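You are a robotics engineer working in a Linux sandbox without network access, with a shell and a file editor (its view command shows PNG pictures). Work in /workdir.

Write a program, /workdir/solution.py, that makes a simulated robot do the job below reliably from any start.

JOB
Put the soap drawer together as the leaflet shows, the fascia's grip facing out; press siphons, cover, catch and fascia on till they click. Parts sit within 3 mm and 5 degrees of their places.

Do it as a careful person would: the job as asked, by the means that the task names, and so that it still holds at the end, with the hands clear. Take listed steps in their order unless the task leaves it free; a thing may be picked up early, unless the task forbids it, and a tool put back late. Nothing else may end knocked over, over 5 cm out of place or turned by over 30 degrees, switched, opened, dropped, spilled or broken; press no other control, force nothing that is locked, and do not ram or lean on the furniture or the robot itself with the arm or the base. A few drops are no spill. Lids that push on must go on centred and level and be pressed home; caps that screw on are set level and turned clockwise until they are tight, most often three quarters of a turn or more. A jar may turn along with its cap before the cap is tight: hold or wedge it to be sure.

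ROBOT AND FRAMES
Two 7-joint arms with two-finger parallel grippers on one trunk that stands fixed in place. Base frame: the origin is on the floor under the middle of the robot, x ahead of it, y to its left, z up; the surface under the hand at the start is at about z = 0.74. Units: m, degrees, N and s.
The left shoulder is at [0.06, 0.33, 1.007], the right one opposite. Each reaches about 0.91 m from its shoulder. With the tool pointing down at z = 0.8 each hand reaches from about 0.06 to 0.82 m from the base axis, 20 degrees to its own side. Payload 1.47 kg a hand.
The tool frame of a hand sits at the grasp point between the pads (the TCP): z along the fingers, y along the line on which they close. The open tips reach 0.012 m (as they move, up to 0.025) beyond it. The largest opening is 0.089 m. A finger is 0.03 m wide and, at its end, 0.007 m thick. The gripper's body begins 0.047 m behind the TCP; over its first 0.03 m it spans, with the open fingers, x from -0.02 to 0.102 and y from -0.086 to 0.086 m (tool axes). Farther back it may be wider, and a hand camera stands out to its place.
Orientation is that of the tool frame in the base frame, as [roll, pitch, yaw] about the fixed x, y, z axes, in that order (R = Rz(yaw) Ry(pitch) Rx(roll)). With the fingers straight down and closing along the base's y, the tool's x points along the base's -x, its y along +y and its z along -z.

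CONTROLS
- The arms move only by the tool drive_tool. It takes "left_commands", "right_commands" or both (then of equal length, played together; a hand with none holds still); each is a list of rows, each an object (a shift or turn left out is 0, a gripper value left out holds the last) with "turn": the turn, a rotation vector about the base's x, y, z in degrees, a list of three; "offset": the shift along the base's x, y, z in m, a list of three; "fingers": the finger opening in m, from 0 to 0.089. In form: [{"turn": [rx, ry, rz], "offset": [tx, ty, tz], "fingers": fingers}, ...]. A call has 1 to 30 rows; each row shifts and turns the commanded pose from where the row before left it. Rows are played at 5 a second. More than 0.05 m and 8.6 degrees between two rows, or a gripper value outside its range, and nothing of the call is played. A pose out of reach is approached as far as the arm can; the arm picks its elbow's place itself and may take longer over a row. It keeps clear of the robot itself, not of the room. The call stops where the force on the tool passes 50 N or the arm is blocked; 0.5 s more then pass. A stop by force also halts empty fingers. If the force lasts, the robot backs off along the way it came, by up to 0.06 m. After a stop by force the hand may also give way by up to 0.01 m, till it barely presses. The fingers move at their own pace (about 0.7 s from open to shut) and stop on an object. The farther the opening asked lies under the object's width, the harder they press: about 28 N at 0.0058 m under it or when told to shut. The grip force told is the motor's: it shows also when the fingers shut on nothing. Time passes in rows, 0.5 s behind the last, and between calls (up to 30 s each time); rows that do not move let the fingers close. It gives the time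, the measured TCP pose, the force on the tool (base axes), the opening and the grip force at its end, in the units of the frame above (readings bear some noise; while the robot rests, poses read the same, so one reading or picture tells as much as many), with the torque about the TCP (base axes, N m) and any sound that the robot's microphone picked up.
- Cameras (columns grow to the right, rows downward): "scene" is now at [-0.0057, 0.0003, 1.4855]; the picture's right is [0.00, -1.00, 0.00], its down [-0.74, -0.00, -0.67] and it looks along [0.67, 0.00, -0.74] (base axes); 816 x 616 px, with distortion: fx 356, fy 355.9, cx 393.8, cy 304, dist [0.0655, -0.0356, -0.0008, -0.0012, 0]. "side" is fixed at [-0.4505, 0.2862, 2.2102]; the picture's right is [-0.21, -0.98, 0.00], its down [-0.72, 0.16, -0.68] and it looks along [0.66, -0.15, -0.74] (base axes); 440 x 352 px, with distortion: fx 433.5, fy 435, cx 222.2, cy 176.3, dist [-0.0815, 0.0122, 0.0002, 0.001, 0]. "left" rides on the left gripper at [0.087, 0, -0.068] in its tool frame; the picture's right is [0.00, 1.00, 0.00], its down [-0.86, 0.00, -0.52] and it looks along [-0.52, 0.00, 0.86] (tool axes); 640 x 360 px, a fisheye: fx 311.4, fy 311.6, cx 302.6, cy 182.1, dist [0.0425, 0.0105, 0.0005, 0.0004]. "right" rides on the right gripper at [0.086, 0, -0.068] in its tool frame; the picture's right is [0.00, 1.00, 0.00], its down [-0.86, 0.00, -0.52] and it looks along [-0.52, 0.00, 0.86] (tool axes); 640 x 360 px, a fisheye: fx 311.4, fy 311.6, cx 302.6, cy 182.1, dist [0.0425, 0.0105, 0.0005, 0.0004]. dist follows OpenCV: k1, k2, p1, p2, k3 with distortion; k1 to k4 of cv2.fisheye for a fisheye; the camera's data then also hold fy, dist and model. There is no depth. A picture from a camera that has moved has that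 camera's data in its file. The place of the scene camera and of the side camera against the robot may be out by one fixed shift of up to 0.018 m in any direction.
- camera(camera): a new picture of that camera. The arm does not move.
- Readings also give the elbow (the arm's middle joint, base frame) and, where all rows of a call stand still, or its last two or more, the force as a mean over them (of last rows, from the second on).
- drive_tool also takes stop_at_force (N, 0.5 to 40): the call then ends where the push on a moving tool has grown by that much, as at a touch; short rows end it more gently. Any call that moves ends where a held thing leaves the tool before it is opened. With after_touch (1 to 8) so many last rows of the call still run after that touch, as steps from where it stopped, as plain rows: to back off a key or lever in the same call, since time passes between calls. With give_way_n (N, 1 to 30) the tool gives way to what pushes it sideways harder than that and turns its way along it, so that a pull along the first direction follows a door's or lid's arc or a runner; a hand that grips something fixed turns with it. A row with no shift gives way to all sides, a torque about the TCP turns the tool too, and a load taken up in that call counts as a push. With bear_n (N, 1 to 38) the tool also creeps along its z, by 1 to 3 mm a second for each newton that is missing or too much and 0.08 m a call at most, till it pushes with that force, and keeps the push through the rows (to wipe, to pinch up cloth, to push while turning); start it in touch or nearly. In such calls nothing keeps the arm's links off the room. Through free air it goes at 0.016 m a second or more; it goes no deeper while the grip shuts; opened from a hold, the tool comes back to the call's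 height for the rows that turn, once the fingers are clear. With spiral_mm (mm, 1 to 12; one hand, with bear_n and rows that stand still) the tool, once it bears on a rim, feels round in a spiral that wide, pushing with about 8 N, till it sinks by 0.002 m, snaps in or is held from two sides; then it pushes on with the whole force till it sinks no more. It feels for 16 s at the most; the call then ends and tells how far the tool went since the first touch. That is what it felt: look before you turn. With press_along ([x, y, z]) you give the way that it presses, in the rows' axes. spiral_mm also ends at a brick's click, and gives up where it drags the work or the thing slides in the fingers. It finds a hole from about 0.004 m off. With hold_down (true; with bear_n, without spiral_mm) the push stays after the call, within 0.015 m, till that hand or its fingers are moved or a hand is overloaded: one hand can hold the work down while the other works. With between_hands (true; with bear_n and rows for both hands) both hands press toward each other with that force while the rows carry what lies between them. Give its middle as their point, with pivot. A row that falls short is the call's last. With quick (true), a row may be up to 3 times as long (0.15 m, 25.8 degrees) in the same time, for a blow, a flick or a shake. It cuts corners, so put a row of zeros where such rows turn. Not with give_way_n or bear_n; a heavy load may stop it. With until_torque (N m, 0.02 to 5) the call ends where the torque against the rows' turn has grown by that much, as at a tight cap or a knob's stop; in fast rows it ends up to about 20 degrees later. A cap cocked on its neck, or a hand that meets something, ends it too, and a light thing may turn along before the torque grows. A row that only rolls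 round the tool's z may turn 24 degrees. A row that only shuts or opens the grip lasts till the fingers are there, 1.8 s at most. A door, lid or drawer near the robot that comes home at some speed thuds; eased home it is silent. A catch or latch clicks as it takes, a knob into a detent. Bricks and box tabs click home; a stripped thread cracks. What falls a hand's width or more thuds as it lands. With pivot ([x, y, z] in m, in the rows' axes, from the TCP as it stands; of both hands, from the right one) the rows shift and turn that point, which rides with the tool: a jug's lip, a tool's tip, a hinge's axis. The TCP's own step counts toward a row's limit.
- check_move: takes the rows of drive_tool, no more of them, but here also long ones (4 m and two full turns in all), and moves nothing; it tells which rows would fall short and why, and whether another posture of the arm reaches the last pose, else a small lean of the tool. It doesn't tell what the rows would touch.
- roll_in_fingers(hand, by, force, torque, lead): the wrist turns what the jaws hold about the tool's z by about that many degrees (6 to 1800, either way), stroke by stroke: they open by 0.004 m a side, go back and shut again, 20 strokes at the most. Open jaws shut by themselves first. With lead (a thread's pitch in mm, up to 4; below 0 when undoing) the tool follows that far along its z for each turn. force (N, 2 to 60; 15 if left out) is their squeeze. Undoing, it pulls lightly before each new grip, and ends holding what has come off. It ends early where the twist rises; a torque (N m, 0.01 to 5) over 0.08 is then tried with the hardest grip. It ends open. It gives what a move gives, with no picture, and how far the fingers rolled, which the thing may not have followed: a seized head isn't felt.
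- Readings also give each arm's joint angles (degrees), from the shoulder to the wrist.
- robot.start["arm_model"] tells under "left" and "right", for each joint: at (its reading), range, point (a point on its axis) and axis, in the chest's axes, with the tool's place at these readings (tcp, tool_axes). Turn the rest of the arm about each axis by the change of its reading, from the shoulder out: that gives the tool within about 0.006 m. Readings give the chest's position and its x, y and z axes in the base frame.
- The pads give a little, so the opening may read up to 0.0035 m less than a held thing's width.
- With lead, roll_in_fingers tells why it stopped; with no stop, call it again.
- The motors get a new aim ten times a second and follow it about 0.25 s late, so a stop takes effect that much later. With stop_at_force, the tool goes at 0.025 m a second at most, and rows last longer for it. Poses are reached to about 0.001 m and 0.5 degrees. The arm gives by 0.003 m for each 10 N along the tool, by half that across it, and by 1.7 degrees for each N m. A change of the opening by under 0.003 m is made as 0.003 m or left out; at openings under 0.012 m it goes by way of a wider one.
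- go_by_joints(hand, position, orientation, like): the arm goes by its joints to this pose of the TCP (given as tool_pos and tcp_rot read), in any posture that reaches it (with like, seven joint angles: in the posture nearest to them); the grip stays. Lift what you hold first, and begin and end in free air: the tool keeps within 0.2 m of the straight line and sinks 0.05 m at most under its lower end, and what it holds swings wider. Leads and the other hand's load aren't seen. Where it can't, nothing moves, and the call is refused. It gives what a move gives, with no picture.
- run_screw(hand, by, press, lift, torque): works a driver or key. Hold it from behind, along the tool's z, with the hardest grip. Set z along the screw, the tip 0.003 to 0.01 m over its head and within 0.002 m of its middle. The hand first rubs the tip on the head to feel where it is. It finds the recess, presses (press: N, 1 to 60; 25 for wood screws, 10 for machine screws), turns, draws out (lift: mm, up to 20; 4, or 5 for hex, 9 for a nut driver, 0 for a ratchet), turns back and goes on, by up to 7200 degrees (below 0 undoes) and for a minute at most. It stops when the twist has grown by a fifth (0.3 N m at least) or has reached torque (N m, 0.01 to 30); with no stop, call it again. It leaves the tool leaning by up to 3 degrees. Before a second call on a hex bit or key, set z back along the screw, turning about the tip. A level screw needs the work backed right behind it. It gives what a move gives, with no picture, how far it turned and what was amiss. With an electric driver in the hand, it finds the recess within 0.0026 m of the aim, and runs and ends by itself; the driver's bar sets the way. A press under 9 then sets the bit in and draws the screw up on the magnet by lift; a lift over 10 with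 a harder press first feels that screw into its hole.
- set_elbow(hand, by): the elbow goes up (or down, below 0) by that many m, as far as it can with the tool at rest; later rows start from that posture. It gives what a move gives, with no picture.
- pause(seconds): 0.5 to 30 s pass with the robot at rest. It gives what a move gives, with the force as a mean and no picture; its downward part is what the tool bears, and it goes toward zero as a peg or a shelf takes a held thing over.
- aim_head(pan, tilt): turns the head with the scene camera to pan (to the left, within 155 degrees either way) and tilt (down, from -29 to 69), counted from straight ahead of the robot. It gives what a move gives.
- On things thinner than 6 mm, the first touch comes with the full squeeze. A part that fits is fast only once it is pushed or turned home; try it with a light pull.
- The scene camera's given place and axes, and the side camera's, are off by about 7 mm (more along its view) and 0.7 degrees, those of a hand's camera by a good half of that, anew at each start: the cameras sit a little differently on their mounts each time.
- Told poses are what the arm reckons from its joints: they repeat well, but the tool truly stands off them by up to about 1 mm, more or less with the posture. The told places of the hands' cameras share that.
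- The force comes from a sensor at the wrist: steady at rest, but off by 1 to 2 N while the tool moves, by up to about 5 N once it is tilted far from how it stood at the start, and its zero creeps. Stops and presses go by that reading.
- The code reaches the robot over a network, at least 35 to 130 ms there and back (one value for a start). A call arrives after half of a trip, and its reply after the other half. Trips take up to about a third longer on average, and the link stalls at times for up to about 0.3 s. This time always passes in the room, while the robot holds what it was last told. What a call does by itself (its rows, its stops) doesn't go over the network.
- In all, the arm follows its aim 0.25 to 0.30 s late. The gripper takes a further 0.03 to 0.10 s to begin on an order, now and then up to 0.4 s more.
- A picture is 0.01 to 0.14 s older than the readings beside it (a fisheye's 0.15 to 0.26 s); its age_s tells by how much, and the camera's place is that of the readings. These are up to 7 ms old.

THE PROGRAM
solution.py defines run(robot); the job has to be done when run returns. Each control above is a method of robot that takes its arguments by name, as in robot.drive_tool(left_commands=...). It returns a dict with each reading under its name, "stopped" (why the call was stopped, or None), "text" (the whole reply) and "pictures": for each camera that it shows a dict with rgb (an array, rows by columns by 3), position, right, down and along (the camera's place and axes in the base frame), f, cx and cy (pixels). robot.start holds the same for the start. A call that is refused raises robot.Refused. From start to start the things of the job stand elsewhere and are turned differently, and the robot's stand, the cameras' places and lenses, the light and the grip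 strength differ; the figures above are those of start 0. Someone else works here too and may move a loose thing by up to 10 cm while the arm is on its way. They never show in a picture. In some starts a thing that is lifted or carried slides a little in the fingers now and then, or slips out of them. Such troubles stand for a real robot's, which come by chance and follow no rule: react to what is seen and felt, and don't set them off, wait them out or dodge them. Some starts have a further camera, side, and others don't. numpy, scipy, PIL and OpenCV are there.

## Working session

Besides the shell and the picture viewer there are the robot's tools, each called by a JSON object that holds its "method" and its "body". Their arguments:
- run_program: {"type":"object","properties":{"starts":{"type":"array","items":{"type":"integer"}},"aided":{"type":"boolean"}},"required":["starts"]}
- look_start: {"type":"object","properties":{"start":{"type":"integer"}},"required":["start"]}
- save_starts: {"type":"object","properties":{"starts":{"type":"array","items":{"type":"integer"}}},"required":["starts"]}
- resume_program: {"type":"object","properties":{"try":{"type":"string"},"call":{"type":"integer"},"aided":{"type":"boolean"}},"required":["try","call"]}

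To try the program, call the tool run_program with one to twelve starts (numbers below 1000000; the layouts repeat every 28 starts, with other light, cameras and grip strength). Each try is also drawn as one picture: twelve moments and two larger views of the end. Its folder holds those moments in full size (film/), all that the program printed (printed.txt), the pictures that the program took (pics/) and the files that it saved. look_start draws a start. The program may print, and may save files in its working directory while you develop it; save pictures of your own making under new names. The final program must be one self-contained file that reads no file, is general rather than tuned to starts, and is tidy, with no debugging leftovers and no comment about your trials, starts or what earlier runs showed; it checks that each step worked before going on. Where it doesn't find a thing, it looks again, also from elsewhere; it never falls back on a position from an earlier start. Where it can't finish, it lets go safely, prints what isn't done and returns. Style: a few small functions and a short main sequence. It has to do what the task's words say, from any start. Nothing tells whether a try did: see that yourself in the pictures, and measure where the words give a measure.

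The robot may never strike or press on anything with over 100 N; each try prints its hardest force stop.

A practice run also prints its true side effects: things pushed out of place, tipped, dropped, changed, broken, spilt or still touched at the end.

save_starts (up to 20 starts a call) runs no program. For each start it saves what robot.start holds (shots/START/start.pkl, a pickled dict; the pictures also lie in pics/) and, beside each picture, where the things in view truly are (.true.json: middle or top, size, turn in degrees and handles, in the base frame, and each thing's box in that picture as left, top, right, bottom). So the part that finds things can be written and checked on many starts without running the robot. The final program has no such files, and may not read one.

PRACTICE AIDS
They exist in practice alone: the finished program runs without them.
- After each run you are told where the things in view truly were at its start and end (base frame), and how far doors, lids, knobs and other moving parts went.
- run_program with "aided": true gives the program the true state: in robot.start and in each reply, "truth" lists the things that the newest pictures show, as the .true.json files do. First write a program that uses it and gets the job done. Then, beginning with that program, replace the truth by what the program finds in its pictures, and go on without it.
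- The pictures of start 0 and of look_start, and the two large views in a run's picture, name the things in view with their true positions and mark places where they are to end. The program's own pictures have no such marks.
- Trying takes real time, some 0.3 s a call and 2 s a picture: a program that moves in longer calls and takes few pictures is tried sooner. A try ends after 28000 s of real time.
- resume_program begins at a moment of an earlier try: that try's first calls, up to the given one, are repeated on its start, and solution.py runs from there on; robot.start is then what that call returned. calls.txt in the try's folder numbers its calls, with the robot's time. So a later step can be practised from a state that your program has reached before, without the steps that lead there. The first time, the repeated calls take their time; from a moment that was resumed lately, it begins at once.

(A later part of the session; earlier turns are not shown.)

View /workdir/runs/010_start17/film.png

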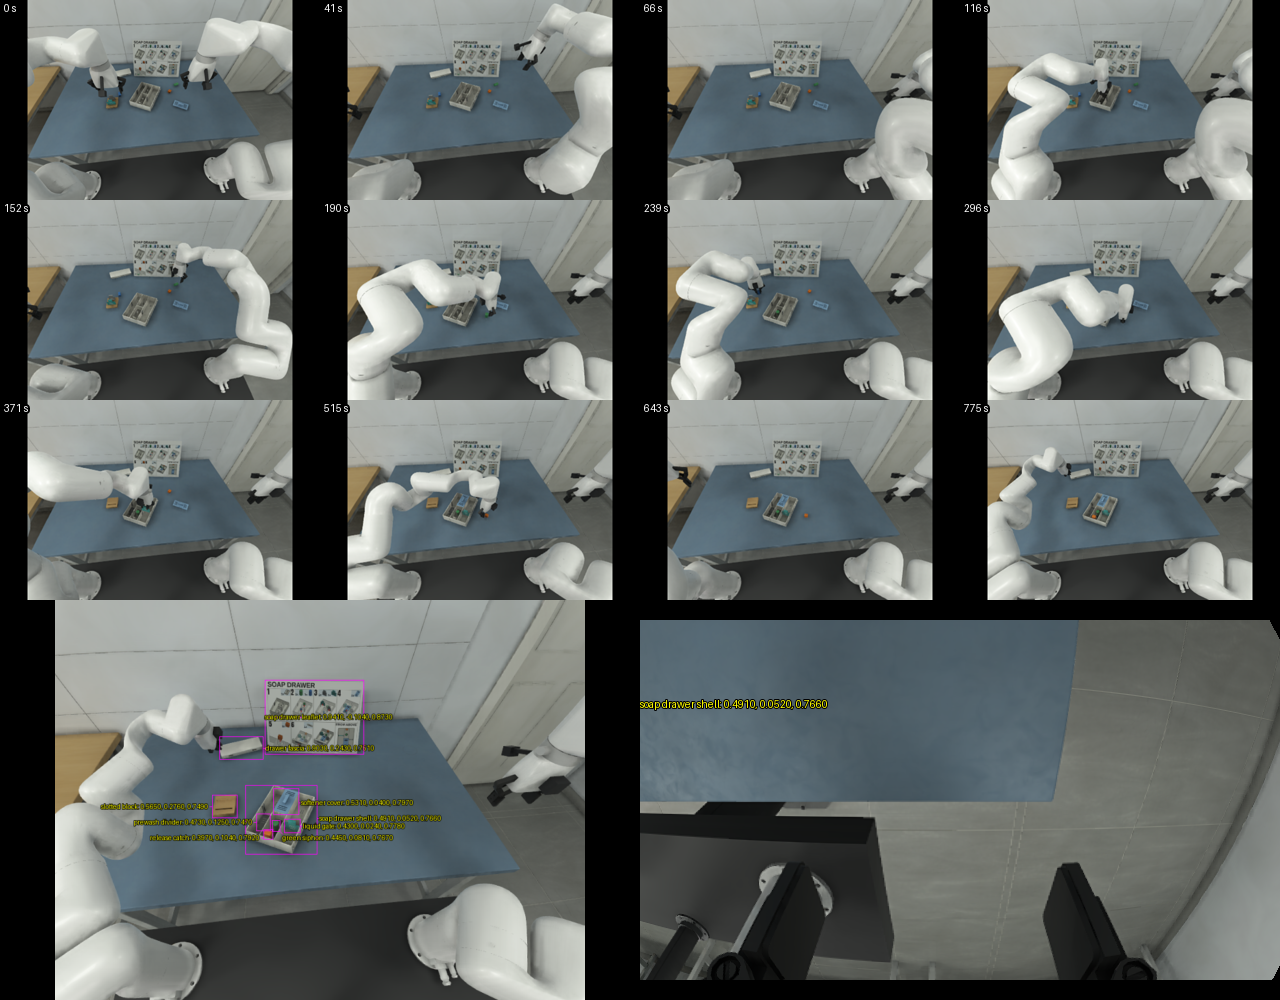

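```bash
cd /workdir; wc -l src/*.py dev/*.py; cat src/a_geometry.py src/b_things.py
```

```text
  106 src/a_geometry.py
   91 src/b_things.py
  288 src/c_vision.py
  180 src/d_arm.py
  151 src/e_travel.py
  176 src/f_find.py
  224 src/g_plan.py
  201 src/h_job.py
   71 dev/dbg.py
   16 dev/e1.py
   30 dev/e2.py
   88 dev/fit0.py
   39 dev/geo.py
   12 dev/kin.py
   27 dev/m9.py
   22 dev/mont.py
   63 dev/off.py
   25 dev/t_det.py
   42 dev/t_plan.py
   53 dev/xlib.py
 1905 total
"""Assemble the soap drawer with two arms and their hand cameras.

Lengths are in mm and angles in degrees. Poses are 4 x 4 matrices in the base
frame, lowered so that the table top is z = 0. A part's own frame has its origin
under its middle and the axes of the shell it is seated in: x across, y to the back.
"""
from dataclasses import dataclass, field, replace
from itertools import islice, product

import cv2
import numpy as np
from numpy.linalg import inv, norm
from scipy.spatial.transform import Rotation


class Failed(Exception):
    """A step did not work out; the caller may try it in another way."""


# ---------------------------------------------------------------- geometry

def twist(v):
    """The pose made of a shift v[:3] and a rotation vector v[3:]."""
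    pose = np.eye(4)
    pose[:3, :3] = Rotation.from_rotvec(np.radians(v[3:6])).as_matrix()
    pose[:3, 3] = v[:3]
    return pose


def shift(x=0.0, y=0.0, z=0.0):
    pose = np.eye(4)
    pose[:3, 3] = x, y, z
    return pose


def turn(x=0.0, y=0.0, z=0.0):
    return twist([0, 0, 0, x, y, z])


def apply(pose, points):
    return np.asarray(points, float) @ np.swapaxes(pose[..., :3, :3], -1, -2) + pose[..., None, :3, 3]


def unit(v):
    return v / (norm(v, axis=-1, keepdims=True) + 1e-12)


def difference(a, b):
    """The shift and the rotation vector, in base axes, that lead from pose a to pose b."""
    spin = Rotation.from_matrix(b[..., :3, :3] @ np.swapaxes(a[..., :3, :3], -1, -2))
    return b[..., :3, 3] - a[..., :3, 3], spin.as_rotvec(degrees=True)


def apart(a, b):
    """How far apart two poses are, as (distance, angle)."""
    return tuple(norm(part, axis=-1) for part in difference(a, b))


def box(x, y, z):
    """The corners of a box; each argument is a pair of limits, or a size about zero."""
    spans = [s if np.ndim(s) else (-s / 2, s / 2) for s in (x, y, z)]
    return np.array(list(product(*spans)), float)


def rod(diameter, z):
    angles = np.linspace(0, 2 * np.pi, 24, endpoint=False)
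    return np.array([(diameter / 2 * np.cos(a), diameter / 2 * np.sin(a), h) for a in angles for h in z])


def skin(solids, spacing):
    """Points spread through the boxes around these solids."""
    return np.array([point for s in solids for point in product(
        *(np.linspace(low, high, 2 + int((high - low) / spacing)) for low, high in zip(s.min(0), s.max(0))))])


def bounds(pose, solids, margin=0.0):
    """Solids as the boxes that the tests below take: (inverse pose, low corner, high corner)."""
    return [(inv(pose), s.min(0) - margin, s.max(0) + margin) for s in solids]


def gap(points, boxes):
    """The distance from each point to the nearest box; below zero inside one."""
    nearest = np.full(points.shape[:-1], 1e3)
    for to_box, low, high in boxes:
        local = points @ to_box[:3, :3].T + to_box[:3, 3]
        out = np.maximum(low - local, local - high)
        nearest = np.minimum(nearest, norm(np.maximum(out, 0), axis=-1) + np.minimum(out.max(-1), 0))
    return nearest


def hidden(eye, points, boxes):
    """Whether a box lies on the line from the eye to each point."""
    hit = np.zeros(len(points), bool)
    for to_box, low, high in boxes:
        start = apply(to_box, np.atleast_2d(eye))
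        ray = apply(to_box, points) - start + 1e-9
        a, b = (low - start) / ray, (high - start) / ray
        hit |= np.maximum(np.minimum(a, b).max(1), 0) < np.minimum(np.maximum(a, b).min(1), 1)
    return hit


def ramp(value, low, high):
    return np.clip((value - low) / (high - low), 0, 1)


DOWN = turn(y=180)


# ---------------------------------------------------------------- the things

UPRIGHT = np.eye(4)
ON_FRONT, ON_SIDE, ON_HEAD = turn(x=90), turn(y=90), turn(x=180)
RIM = 51


@dataclass
class Kind:
    """What a thing looks like, how it can lie, how it is gripped and where it belongs."""
    tone: str                                       # the picture channel in which it stands out
    solids: list                                    # convex pieces; the last one is its handle
    rests: list = field(default_factory=lambda: [UPRIGHT])
    symmetry: int = 2                               # how many turns about its z leave it the same
    rounding: float = 0.0                           # radius of its edges
    outlined: bool = True                           # whether its silhouette is of use
    faces: list = field(default_factory=list)       # flat shapes: (corners, +1 in tone or -1 not)
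    holes: list = field(default_factory=list)       # dark openings: (middle, normal, half sizes)
    bulk: list = None                               # the boxes to keep clear of, if not the solids
    pinch: int = 0                                  # the axis along which the fingers best close
    depth: float = 15.0                             # how far they reach down its handle
    seat: tuple = None                              # its place in the shell
    clicks: bool = True

    def __post_init__(self):
        self.bulk = self.bulk or self.solids
        corners = np.vstack(self.solids)
        self.middle, self.size = (corners.min(0) + corners.max(0)) / 2, np.ptp(corners, axis=0).max()
        self.turns = np.array([turn(z=360 * k / self.symmetry) for k in range(self.symmetry)])

    def resting(self, rest, x=0.0, y=0.0, yaw=0.0):
        """Its pose when it lies in this way on the table, its middle over (x, y)."""
        middle, lowest = apply(rest, [self.middle])[0], apply(rest, np.vstack(self.solids))[:, 2].min()
        return shift(x, y) @ turn(z=yaw) @ shift(-middle[0], -middle[1], -lowest) @ rest

    def centre(self, pose):
        return apply(pose, [self.middle])[..., 0, :]

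    def alike(self, a, b, distance=15, angle=30):
        """Whether two poses of it are much the same."""
        return norm(self.centre(a) - self.centre(b)) < distance and apart(a @ self.turns, b)[1].min() < angle


def siphon(tone, diameter, bore, y):
    return Kind(tone, [rod(diameter, (0, 37))], [ON_FRONT, UPRIGHT, ON_HEAD], symmetry=24, seat=(6, y, 6),
                holes=[((0, 0, 0), (0, 0, -1), (bore / 2, bore / 2, 0))])


def plate(tone, width, x, y):
    return Kind(tone, [box(width, 4, (0, 46)), box(28, 6, (46, 68))], [ON_FRONT], seat=(x, y, 3), clicks=False)


def leaflet():
    steps = [box(424, (38 * k, 152), (0, 66 * k + 66)) for k in range(4)]
    return Kind("grey", [apply(turn(x=-30), box(424, (0, 3), (0, 305)))], symmetry=1, bulk=steps)


def shell():
    rim = [box((x - 1.5, x + 1.5), 214, (RIM, RIM)) for x in (-83.5, -20.5, 32.5, 83.5)]
    rim += [box(x, (y - 1.5, y + 1.5), (RIM, RIM)) for x, y in ((170, -108.5), (170, 108.5), ((-19, 31), 1.5))]
    bulk = [box(x, y, (0, RIM)) for x, y in (((-85, -19), 220), ((31, 85), 220), (62, (-110, -107)), (62, (82, 110)),
                                             ((-19, 31), (0, 3)))]
    return Kind("rim", [box(170, 220, (0, RIM)), bulk[-1]], symmetry=1, outlined=False, pinch=1,
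                faces=[(face, 1) for face in rim], bulk=[box(170, (-134, -110), (0, 33)), *bulk])


def cover():
    stripes = [(box(34, (y - 1.5, y + 1.5), (10, 10)), -1) for y in (-44, -37, -30, 30, 37, 44)]
    return Kind("pale", [box(55, 111, (0, 10)), box(12, 40, (10, 26))], outlined=False, depth=12,
                faces=[(box(55, 111, (10, 10)), 1), *stripes], seat=(6, -53.5, 43))


KINDS = {
    "leaflet": leaflet(),
    "shell": shell(),
    "block": Kind("wood", [box(80, 90, (0, 18))], rounding=1.5),
    "gate": plate("teal", 59, -52, 30),
    "divider": plate("dull", 47, 58, -10),
    "cover": cover(),
    "fascia": Kind("white", [box(190, 22, (0, 72))], [turn(x=87), UPRIGHT], symmetry=1, rounding=3, pinch=1, depth=17,
                   holes=[((x, 0, 0), (0, 0, -1), (10.5, 3.5, 0)) for x in (-55, 55)], seat=(0, -122, 3)),
    "green siphon": siphon("green", 24, 15, 42),
    "blue siphon": siphon("blue", 20, 11, -52),
    "catch": Kind("orange", [box(24, 18, (0, 26))], [ON_FRONT, UPRIGHT, ON_HEAD, ON_SIDE], rounding=1.5, depth=9.5,
                  holes=[((0, 0, 0), (0, 0, -1), (7.5, 4.5, 0))], seat=(6, 95, 37)),
}
ORDER = ["green siphon", "blue siphon", "divider", "gate", "cover", "catch", "fascia"]
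PLATES = ("gate", "divider")
SLOTS = [shift(0, y, 4) for y in (-22, 22)]
```

```bash
cd /workdir; cat src/c_vision.py src/d_arm.py
```

```text
# ---------------------------------------------------------------- vision

# Colours as (log red/green, log blue/green), counted from the colour of the table.
COLOURS = {"green": (-0.44, -0.55), "blue": (-0.37, 0.28), "teal": (-0.74, -0.14), "orange": (0.77, -0.99),
           "wood": (0.35, -0.49), "grey": (0.19, -0.18)}
ON_TABLE = (5, 5, 0, 0, 0, 6)


class Shot:
    """A picture of a hand camera, with the pose of the hand that took it."""

    def __init__(self, arm, picture):
        self.arm, self.lens, self.tool, self.opening = arm, picture, arm.pose, arm.opening
        self.told = shift(*np.multiply(picture["position"], 1000))
        self.told[:3, :3] = Rotation.from_matrix(
            np.transpose([picture["right"], picture["down"], picture["along"]])).as_matrix()
        self.rgb = picture["rgb"].astype(np.float32)
        self.fingers = bounds(self.tool, finger_solids(self.opening))
        self.tones = {}

    @property
    def camera(self):
        return shift(z=-self.arm.table) @ self.told @ self.arm.mount

    def project(self, points, to_camera=None):
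        """The pixels of points; they are in the base frame unless `to_camera` tells otherwise."""
        x, y, z = apply(inv(self.camera) if to_camera is None else to_camera, points).T
        radius = np.hypot(x, y) + 1e-9
        angle = np.arctan2(radius, z)
        scale = angle * np.polyval([*self.lens["dist"][3::-1], 1], angle ** 2) / radius
        return np.stack([self.lens["f"] * x * scale + self.lens["cx"],
                         self.lens["fy"] * y * scale + self.lens["cy"]], -1)

    def shows(self, points, boxes=()):
        """Which points are inside the picture, and not behind the fingers or these boxes."""
        pixels = self.project(points)
        inside = ((pixels > 4) & (pixels < np.subtract(self.rgb.shape[1::-1], 5))).all(1)
        return inside & ~hidden(self.camera[:3, 3], points, [*self.fingers, *boxes])

    def tone(self, name):
        """How much each pixel has the look of that name, from 0 to 1."""
        if name not in self.tones:
            self.tones[name] = self.make_tone(name).astype(np.float32)
        return self.tones[name]

    def make_tone(self, name):
        if name == "log":
            return np.log(cv2.GaussianBlur(self.rgb, (0, 0), 0.7) + 4)
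        if name == "light":
            return self.tone("log")[..., 1]
        if name == "chroma":
            chroma = self.tone("log")[..., ::2] - self.tone("light")[..., None]
            return chroma - self.arm.table_colour
        if name == "table":
            return ramp(norm(self.tone("chroma"), axis=-1), 0.16, 0.08)
        if name == "table light":
            weight = cv2.resize(self.tone("table"), None, fx=1 / 8, fy=1 / 8, interpolation=cv2.INTER_AREA) + 1e-4
            light = cv2.resize(self.tone("light"), weight.shape[::-1], interpolation=cv2.INTER_AREA)
            local = cv2.GaussianBlur(weight * light, (0, 0), 10) / cv2.GaussianBlur(weight, (0, 0), 10)
            return self.tone("light") - cv2.resize(local, self.rgb.shape[1::-1])
        if name == "pale":
            return ramp(self.tone("table light"), -0.25, 0.35) * ramp(norm(self.tone("chroma") - (-0.06, 0.04), axis=-1), 0.22, 0.1)
        if name == "white":
            return self.tone("grey") * ramp(self.tone("table light"), -0.6, 0.3)
        if name == "dull":
            return self.tone("grey") * ramp(self.tone("table light"), 0.5, 0.1)
        if name == "rim":
            ridge = cv2.morphologyEx(self.tone("light"), cv2.MORPH_TOPHAT, np.ones((13, 13), np.uint8))
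            return ramp(ridge, 0, 0.7) * ramp(cv2.dilate(self.tone("grey"), np.ones((5, 5), np.uint8)), 0.2, 0.6)
        colour = np.array(COLOURS[name])
        share = self.tone("chroma") @ colour / (colour @ colour)
        off = norm(self.tone("chroma") - np.clip(share, 0, 1.3)[..., None] * colour, axis=-1)
        return np.clip(share, 0, 1) * np.exp(-(off / (0.06 + 0.25 * norm(colour))) ** 2)


def sample(image, pixels):
    pixels = np.asarray(pixels, np.float32)
    return cv2.remap(image, pixels[..., 0], pixels[..., 1], cv2.INTER_LINEAR, borderMode=cv2.BORDER_REPLICATE)


def table_colour(shot):
    """The commonest bluish colour of a picture, as the measure for all other colours."""
    chroma = (shot.tone("log")[..., ::2] - shot.tone("light")[..., None]).reshape(-1, 2)[::7]
    bluish = chroma[chroma[:, 1] - chroma[:, 0] >= np.percentile(chroma[:, 1] - chroma[:, 0], 80) - 0.1]
    return np.median(bluish, 0)


def hull_samples(corners, eye, spacing):
    """Points along the outline of a convex shape as the eye sees it, with tangents and outward normals."""
    ahead = unit(corners.mean(0) - eye)
    across = unit(np.cross(ahead, (0.3, 0.5, 0.8)))
    flat = (corners - eye) @ np.transpose([across, np.cross(ahead, across)]) / ((corners - eye) @ ahead)[:, None]
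    ring = corners[cv2.convexHull(np.float32(1000 * flat), returnPoints=False).ravel()]
    sides = np.roll(ring, -1, 0) - ring
    counts = np.maximum(1, np.round(norm(sides, axis=1) / spacing)).astype(int)
    shares = np.concatenate([(np.arange(n) + 0.5) / n for n in counts])[:, None]
    sides = np.repeat(sides, counts, 0)
    points = np.repeat(ring, counts, 0) + shares * sides
    outward = unit(np.cross(sides, points - eye))
    return points, unit(sides), outward * np.sign(((points - corners.mean(0)) * outward).sum(1))[:, None]


def outline(kind, eye):
    """A thing's visible edges in its own frame: points, tangents and the way into its tone."""
    spacing = max(norm(eye) / 70, np.ptp(kind.solids[0], axis=0).max() / 40)
    found = []
    for i, solid in enumerate(kind.solids if kind.outlined else []):
        core = solid - kind.rounding * np.sign(solid - solid.mean(0))
        points, tangents, outward = hull_samples(core, eye, spacing)
        points = points + kind.rounding * outward
        others = bounds(UPRIGHT, kind.solids[:i] + kind.solids[i + 1:])
        keep = ~hidden(eye, eye + 3 * (points + 0.7 * outward - eye), others)
        found.append((points[keep], tangents[keep], -outward[keep]))
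    for corners, sign in kind.faces:
        points, tangents, outward = hull_samples(corners, eye, spacing)
        keep = ~hidden(eye, points + 0.5 * unit(eye - points), bounds(UPRIGHT, kind.solids))
        found.append((points[keep], tangents[keep], -sign * outward[keep]))
    return [np.vstack(part) for part in zip(*found)]


def find_edges(shot, tone, pixels, normals, reach):
    """The offset along each normal to the best edge, and how clear that edge is (0 to 1).

    A wide search goes by the tone. A narrow one goes by plain colour, which has no bias.
    """
    steps = np.arange(-reach - 2, reach + 2.1, 0.5)
    line = pixels[:, None] + steps[:, None] * normals[:, None]
    lines = [line + k * normals[:, None, ::-1] * (1, -1) for k in (-1.3, 0, 1.3)]
    if reach > 2:
        profile = sum(sample(shot.tone(tone), one) for one in lines) * 3
    else:
        colours = sum(sample(shot.rgb, one) for one in lines) / 3
        middle = len(steps) // 2
        contrast = unit(colours[:, middle + 2:middle + 6].mean(1) - colours[:, middle - 5:middle - 1].mean(1))
        profile = np.einsum("nsc,nc->ns", colours, contrast) / 20
    slope = profile[:, 4:] + profile[:, 3:-1] - profile[:, 1:-3] - profile[:, :-4]
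    steps = steps[2:-2]
    best = 1 + np.argmax((slope * (1 - 0.4 * (steps / reach) ** 2))[:, 1:-1], 1)
    before, peak, after = (slope[np.arange(len(best)), best + k] for k in (-1, 0, 1))
    fraction = np.clip((before - after) / np.minimum(before - 2 * peak + after, -1e-6) / 2, -1, 1)
    return steps[best] + fraction / 2, ramp(peak, 0.25, 1.0)


def measure(shot, kind, pose, boxes, reach):
    """The thing's edge points that the shot shows: (points, pixels, normals, offsets, clarity)."""
    to_camera = inv(shot.camera) @ pose
    points, tangents, inward = outline(kind, inv(to_camera)[:3, 3])
    shown = shot.shows(apply(pose, points), boxes)
    if shown.sum() < 4:
        return None
    points, tangents, inward = points[shown], tangents[shown], inward[shown]
    pixels = shot.project(points, to_camera)
    normals = unit(shot.project(points + 0.1 * tangents, to_camera) - pixels)[:, ::-1] * (1, -1)
    normals *= np.sign(((shot.project(points + 0.1 * inward, to_camera) - pixels) * normals).sum(1))[:, None]
    return points, pixels, normals, *find_edges(shot, kind.tone, pixels, normals, reach)


def fit(kind, shots, place, count, boxes, reaches):
    """Fits a thing's edges to the shots.

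    place(x, i) gives the thing's pose for shot i from `count` unknowns x, each expected to
    lie within about 1 of 0. Returns x and the share of the edges that were found in place.
    """
    x, support = np.zeros(count), 0.0
    for reach in reaches:
        rows, offsets, clarity = [], [], []
        for i, shot in enumerate(shots):
            seen = measure(shot, kind, place(x, i), boxes, reach)
            if seen:
                points, pixels, normals = seen[:3]
                moved = [shot.project(points, inv(shot.camera) @ place(x + 0.01 * d, i)) for d in np.eye(count)]
                rows.append(np.einsum("knc,nc->nk", moved - pixels, normals) / 0.01)
                offsets.append(seen[3])
                clarity.append(seen[4])
        if not rows:
            return x, 0.0
        rows, offsets, clarity = np.vstack(rows), np.concatenate(offsets), np.concatenate(clarity)
        step = np.zeros(count)
        for spread in np.geomspace(reach, max(0.4, reach / 8), 8):
            weights = clarity / (spread ** 2 + (offsets - rows @ step) ** 2) / 4
            step = np.linalg.solve(rows.T @ (rows * weights[:, None]) + np.eye(count), rows.T @ (weights * offsets) - x)
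        x = x + step
        if reach > 2:
            support = np.sum(clarity * np.exp(-((offsets - rows @ step) / 1.6) ** 2)) / (len(clarity) + 4)
    return x, support


def refine(kind, shots, pose, boxes, spread=ON_TABLE, axes=np.eye(4)):
    """The pose that fits the shots best, and its support.

    `spread` tells how far it may be off along and about each of the axes.
    """
    frame = axes.copy()
    frame[:3, 3] = kind.centre(pose)
    freedom = np.diag(spread)[np.nonzero(spread)]
    nearest = min(norm(shot.camera[:3, 3] - frame[:3, 3]) for shot in shots)
    widest = np.clip(1.5 * max(spread[:3]) * shots[0].lens["f"] / nearest, 5, 24)

    def place(x, _=None):
        return frame @ twist(x @ freedom) @ inv(frame) @ pose

    x, support = fit(kind, shots, place, len(freedom), boxes, [*np.geomspace(widest, 3, 4), 3, 1.5, 1.5])
    return place(x), support


def hole_evidence(kind, shots, pose, boxes):
    """From 1 if the thing's openings are seen where this pose has them, to -1 if seen not to be there."""
    votes = []
    for shot, (middle, normal, half) in product(shots, kind.holes):
        facing = unit(apply(inv(pose), [shot.camera[:3, 3]])[0] - middle) @ normal
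        around = np.array([d for d in product((-1, 0, 1), repeat=3) if np.abs(d).sum() == 1 and np.dot(d, half)])
        points = apply(pose, np.vstack([middle + 0.4 * around * half, middle + around * np.add(half, 2)]))
        if facing > 0.3 and shot.shows(points, boxes).all():
            inside, outside = sample(shot.tone("light"), shot.project(points)[None]).reshape(2, -1)
            votes.append((facing ** 2, np.clip((np.median(outside) - np.median(inside) - 0.13) / 0.1, -1, 1)))
    return sum(weight * vote for weight, vote in votes) / (0.05 + sum(weight for weight, _ in votes))


def top_view(shots, tone, height, area, cell, boxes):
    """The tone on a level plane, merged from the shots, for the area (x0, y0, x1, y1)."""
    size = np.ceil(np.subtract(area[2:], area[:2]) / cell / 4).astype(int)
    x, y = np.meshgrid(*(area[k] + cell * (4 * np.arange(size[k]) + 1.5) for k in (0, 1)))
    points = np.stack([x.ravel(), y.ravel(), np.full(x.size, height)], 1)
    total, weights = 0, 1e-6
    for shot in shots:
        rays = shot.camera[:3, 3] - points
        weight = shot.shows(points, boxes) * (300 * rays[:, 2] / (rays ** 2).sum(1)) ** 3
        coarse = np.float32(np.dstack([shot.project(points).reshape(*x.shape, 2), weight.reshape(x.shape)]))
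        coarse[..., 2] *= cv2.erode(np.uint8(coarse[..., 2] > 0), None)
        fine = cv2.resize(coarse, None, fx=4, fy=4)
        total, weights = total + fine[..., 2] * sample(shot.tone(tone), fine[..., :2]), weights + fine[..., 2]
    return np.float32(total / weights)


def peaks(view, pattern, yaws, area, cell):
    """The two best places (x, y, yaw) for a pattern in a top view."""
    best, best_yaw = np.zeros_like(view), np.zeros_like(view)
    half = len(pattern) // 2
    for yaw in yaws:
        turned = cv2.warpAffine(pattern, cv2.getRotationMatrix2D((half, half), -float(yaw), 1), pattern.shape)
        score = cv2.filter2D(view, -1, turned, borderType=cv2.BORDER_CONSTANT)
        best_yaw[score > best] = yaw
        best = np.maximum(best, score)
    found, least = [], max(0.1, 0.55 * best.max())
    while len(found) < 2 and best.max() > least:
        row, column = np.unravel_index(best.argmax(), best.shape)
        found.append((area[0] + cell * column, area[1] + cell * row, best_yaw[row, column]))
        cv2.circle(best, (int(column), int(row)), half, 0, -1)
    return found


def plan_of(kind, pose, cell):
    """A thing seen from above: its tone counts for it, and that tone round about it against it."""
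    half = int(max(norm(apply(pose, solid)[:, :2], axis=1).max() for solid in kind.solids) / cell) + 7
    inside = np.zeros((2 * half + 1,) * 2, np.uint8)
    for corners, sign in [(solid, 1) for solid in kind.solids if kind.outlined] + kind.faces:
        ring = cv2.convexHull(np.int32(16 * (apply(pose, corners)[:, :2] / cell + half)))
        cv2.fillConvexPoly(inside, ring, int(sign > 0), cv2.LINE_8, 4)
    around = cv2.dilate(inside, cv2.getStructuringElement(cv2.MORPH_ELLIPSE, (11, 11))) - inside
    return np.float32(inside / inside.sum() - around / around.sum())


def guesses(kind, shots, area, boxes):
    """Rough poses of a thing that rests somewhere in the area (x0, y0, x1, y1)."""
    cell = 1.5 if kind.size < 80 else 2.0 if kind.size < 150 else 3.0
    found = []
    for rest in kind.rests:
        pose = kind.resting(rest)
        top = apply(pose, np.vstack(kind.solids))[:, 2].max()
        view = top_view(shots, kind.tone, kind.faces[0][0][0, 2] if kind.faces else 0.65 * top, area, cell, boxes)
        yaws = np.arange(0, 360 if kind.tone == "rim" else 180, 15 if kind.size < 50 else 4)
        extra = (0, 90, 180, 270) if kind.tone in ("orange", "wood") else (0, 180)
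        for x, y, yaw in peaks(view, plan_of(kind, pose, cell), yaws, area, cell):
            for pose in (kind.resting(rest, x, y, yaw + more) for more in extra):
                if not any(kind.alike(pose, other) for other in found):
                    found.append(pose)
    return found


def leaflet_guesses(shots, area):
    """Rough poses of the leaflet, from the line on which it meets the table."""
    pattern = np.zeros((85, 85), np.float32)
    pattern[3:-3, 37:48] = -1 / 529
    pattern[8:-8, 43:48] = 1 / 345
    places = peaks(top_view(shots, "grey", 0, area, 6, []), pattern, range(-36, 37, 3), area, 6)
    return [shift(x, y) @ turn(z=yaw - 90) for x, y, yaw in places]


# ---------------------------------------------------------------- arms

TABLE = 740.0
OPEN = 88.0
CAMERA = (87, 0, -68)


def tip_depth(opening):
    """How far the finger tips reach beyond the TCP; they swing on 55 mm links."""
    return np.sqrt(55 ** 2 - (opening / 2 - 9) ** 2) - 30


def finger_solids(opening):
    tip, inner = tip_depth(opening), opening / 2
    return [solid * (1, side, 1) for side in (-1, 1)
            for solid in (box(33, (inner - 1, inner + 15), (tip - 45, tip + 1.5)),
                          box(33, (inner - 8, inner + 55), (-90, tip - 33)))]


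def hand_balls(opening):
    """Balls (x, y, z, radius) in the tool frame that cover fingers, links, body and camera."""
    tip, inner = tip_depth(opening), opening / 2
    half = [(x, inner + y, tip - z, 0) for x in (-15, 0, 15)
            for y, z in ((0, 0), (7, 0), (13, 11), (0, 22), (13, 25), (14, 38))]
    half += [(0, inner + 12, tip - 47, 14), (0, inner + 27, tip - 57, 12), (0, inner + 40, tip - 68, 12),
             (0, 27, -70, 30), (0, 17, -120, 38)]
    middle = [(0, 0, -70, 30), (0, 0, -170, 42), (0, 0, -215, 50), (0, 0, -260, 50),
              (-45, 0, -100, 24), (90, 0, -82, 21), (58, 0, -105, 10)]
    return np.vstack([half, np.multiply(half, (1, -1, 1, 1)), middle])


def rows_between(a, b, pace):
    """Drive rows for the straight way from pose a to pose b, at `pace` mm a row at most."""
    offset, spin = difference(a, b)
    count = max(1, int(np.ceil(max(norm(offset) / pace, norm(spin) / 8.4))))
    return [{"offset": (offset / count / 1000).tolist(), "turn": (spin / count).tolist()}] * count


class Arm:
    """One arm: its kinematics, its latest readings and its plain moves."""

    def __init__(self, robot, side, readings):
        self.robot, self.side, self.readings = robot, side, readings
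        model = robot.start["arm_model"][side]
        chest = np.eye(4)
        chest[:3, :3] = np.transpose(robot.start["chest axes"])
        chest[:3, 3] = np.multiply(robot.start["chest position"], 1000) - (0, 0, TABLE)
        self.zero, self.limits = np.array(model["at"]), np.array(model["range"])
        self.points = apply(chest, np.multiply(model["point"], 1000))
        self.axes = unit(np.array(model["axis"]) @ chest[:3, :3].T)
        self.flange = chest @ shift(*np.multiply(model["tcp"], 1000))
        self.flange[:3, :3] = chest[:3, :3] @ np.transpose(model["tool_axes"])
        self.shoulder = self.points[0]
        self.table = TABLE
        self.mount = np.eye(4)
        self.table_colour = None
        self.held = None
        self.heard = ""

    @property
    def pose(self):
        pose = shift(*np.multiply(self.readings[self.side + "_tool_pos"], 1000) - (0, 0, self.table))
        pose[:3, :3] = Rotation.from_euler("xyz", self.readings[self.side + "_tcp_rot"], degrees=True).as_matrix()
        return pose

    @property
    def joints(self):
        return np.array(self.readings[self.side + "_joint angles"])

    @property
    def opening(self):
        return self.readings[self.side + "_width"] * 1000

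    @property
    def force(self):
        return np.array(self.readings[self.side + "_wrist_force"])

    def forward(self, joints):
        """The tool poses and the joints' points and axes for rows of joint angles."""
        chain = np.tile(np.eye(4), (len(joints), 1, 1))
        points, axes = [], []
        for point, axis, angles in zip(self.points, self.axes, (joints - self.zero).T):
            points.append(chain[:, :3, :3] @ point + chain[:, :3, 3])
            axes.append(chain[:, :3, :3] @ axis)
            chain[:, :3, :3] = chain[:, :3, :3] @ Rotation.from_rotvec(np.outer(angles, axis), degrees=True).as_matrix()
            chain[:, :3, 3] = points[-1] - chain[:, :3, :3] @ point
        return chain @ self.flange, np.stack(points, 1), np.stack(axes, 1)

    def postures(self, poses):
        """Elbow-up joint angles for the poses, and the strain of each (infinite out of reach)."""
        out = poses[:, :3, 3] - 150 * poses[:, :3, 2] - self.shoulder
        joints = np.tile([0.0, 20, 0, 100, 0, 70, 0], (len(poses), 1))
        joints[:, 0] = np.degrees(np.arctan2(out[:, 1], out[:, 0])) * self.axes[0, 2]
        reached, _, axes = self.forward(joints)
        sine = (np.cross(reached[:, :3, 0], poses[:, :3, 0]) * axes[:, 6]).sum(1)
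        joints[:, 6] = np.degrees(np.arctan2(sine, (reached[:, :3, 0] * poses[:, :3, 0]).sum(1)))
        for step in range(30):
            reached, points, axes = self.forward(joints)
            offset, spin = difference(reached, poses)
            error = np.hstack([offset / 5, spin])
            jacobian = np.dstack([np.radians(np.cross(axes, reached[:, None, :3, 3] - points)) / 5, axes])
            ease = -joints * (0, 0, 0.3, 0, 0.08, 0, 0)
            ease[:, 6] = np.clip(joints[:, 6], -145, 145) - joints[:, 6]
            ease *= step < 24
            error_left = error - np.einsum("nji,nj->ni", jacobian, ease)
            gram = np.swapaxes(jacobian, 1, 2) @ jacobian + 1e-3 * np.eye(6)
            change = ease + (jacobian @ np.linalg.solve(gram, error_left[..., None]))[..., 0]
            joints += change / np.maximum(1, abs(change).max(1, keepdims=True) / 20)
            joints[:, 3] = np.maximum(joints[:, 3], 38)
            joints[:, 6] = (joints[:, 6] + 180) % 360 - 180
        margin = np.minimum(joints - self.limits[:, 0], self.limits[:, 1] - joints).min(1)
        strain = (np.maximum(0, 70 - joints[:, 3]) / 20) ** 2 + (np.maximum(0, 35 - margin) / 20) ** 2
        strain += (np.maximum(0, 25 - joints[:, 5]) / 40) ** 2 + (joints[:, 4] / 120) ** 2
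        strain += (np.maximum(0, 260 - norm(points[:, 5, :2] - self.shoulder[:2], axis=1)) / 50) ** 2
        strain += self.crossing(poses[:, :3, 3])
        return joints, np.where((norm(error, axis=1) < 0.2) & (margin > 10), strain, np.inf)

    def crossing(self, points):
        """The strain of reaching far over to the other arm's side."""
        return (np.maximum(0, -np.sign(self.shoulder[1]) * points[..., 1] - 130) / 70) ** 2

    def link_balls(self, joints):
        """Centres of the balls, 55 mm in radius, that cover forearm and wrist."""
        points = self.forward(joints)[1]
        elbow, wrist, last = points[:, 3], points[:, 5], points[:, 6]
        return np.stack([elbow, (elbow + wrist) / 2, (elbow + 4 * wrist) / 5, wrist, (wrist + last) / 2], 1)

    def call(self, control, **arguments):
        try:
            reply = getattr(self.robot, control)(**arguments)
        except self.robot.Refused as refusal:
            raise Failed(f"the {self.side} arm's {control} was refused: {refusal}")
        self.readings.update(reply)
        self.heard += " ".join(line for line in reply["text"].splitlines() if "sound" in line)
        return reply

    def can_follow(self, poses):
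        """Asks the robot whether the tool gets through these poses in straight lines."""
        steps = [difference(a, b) for a, b in zip([self.pose, *poses], poses)]
        rows = [{"offset": (offset / 1000).tolist(), "turn": spin.tolist()} for offset, spin in steps]
        try:
            return "fall short" not in self.robot.check_move(**{self.side + "_commands": rows})["text"]
        except self.robot.Refused:
            return False

    def play(self, rows, **options):
        """Plays drive rows; returns why they were stopped, if they were."""
        for first in range(0, len(rows), 30):
            reply = self.call("drive_tool", **{self.side + "_commands": rows[first:first + 30]}, **options)
            if reply["stopped"]:
                return reply["stopped"]
        return None

    def move(self, *poses, pace=30, opening=None, **options):
        """Goes through the poses in straight lines, and makes sure of having arrived."""
        rows = [row for a, b in zip([self.pose, *poses], poses) for row in rows_between(a, b, pace)]
        if opening is not None:
            rows[0] = {**rows[0], "fingers": opening / 1000}
        stopped = self.play(rows, **options)
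        distance, angle = apart(self.pose, poses[-1])
        if stopped or distance > 4 or angle > 2:
            raise Failed(f"the {self.side} hand did not arrive: {stopped or 'it fell short'}")

    def swing(self, pose, joints):
        """Goes to the pose by the joints, in the posture nearest to the given one."""
        self.call("go_by_joints", hand=self.side, like=joints.tolist(),
                  position=((pose[:3, 3] + (0, 0, self.table)) / 1000).tolist(),
                  orientation=Rotation.from_matrix(pose[:3, :3]).as_euler("xyz", degrees=True).tolist())

    def grip(self, opening):
        self.play([{"fingers": float(np.clip(opening, 0, OPEN)) / 1000}])

    def snap(self):
        self.call("pause", seconds=0.5)
        shot = Shot(self, self.call("camera", camera=self.side)["pictures"][self.side])
        if self.table_colour is None:
            self.table_colour = table_colour(shot)
        return shot
```

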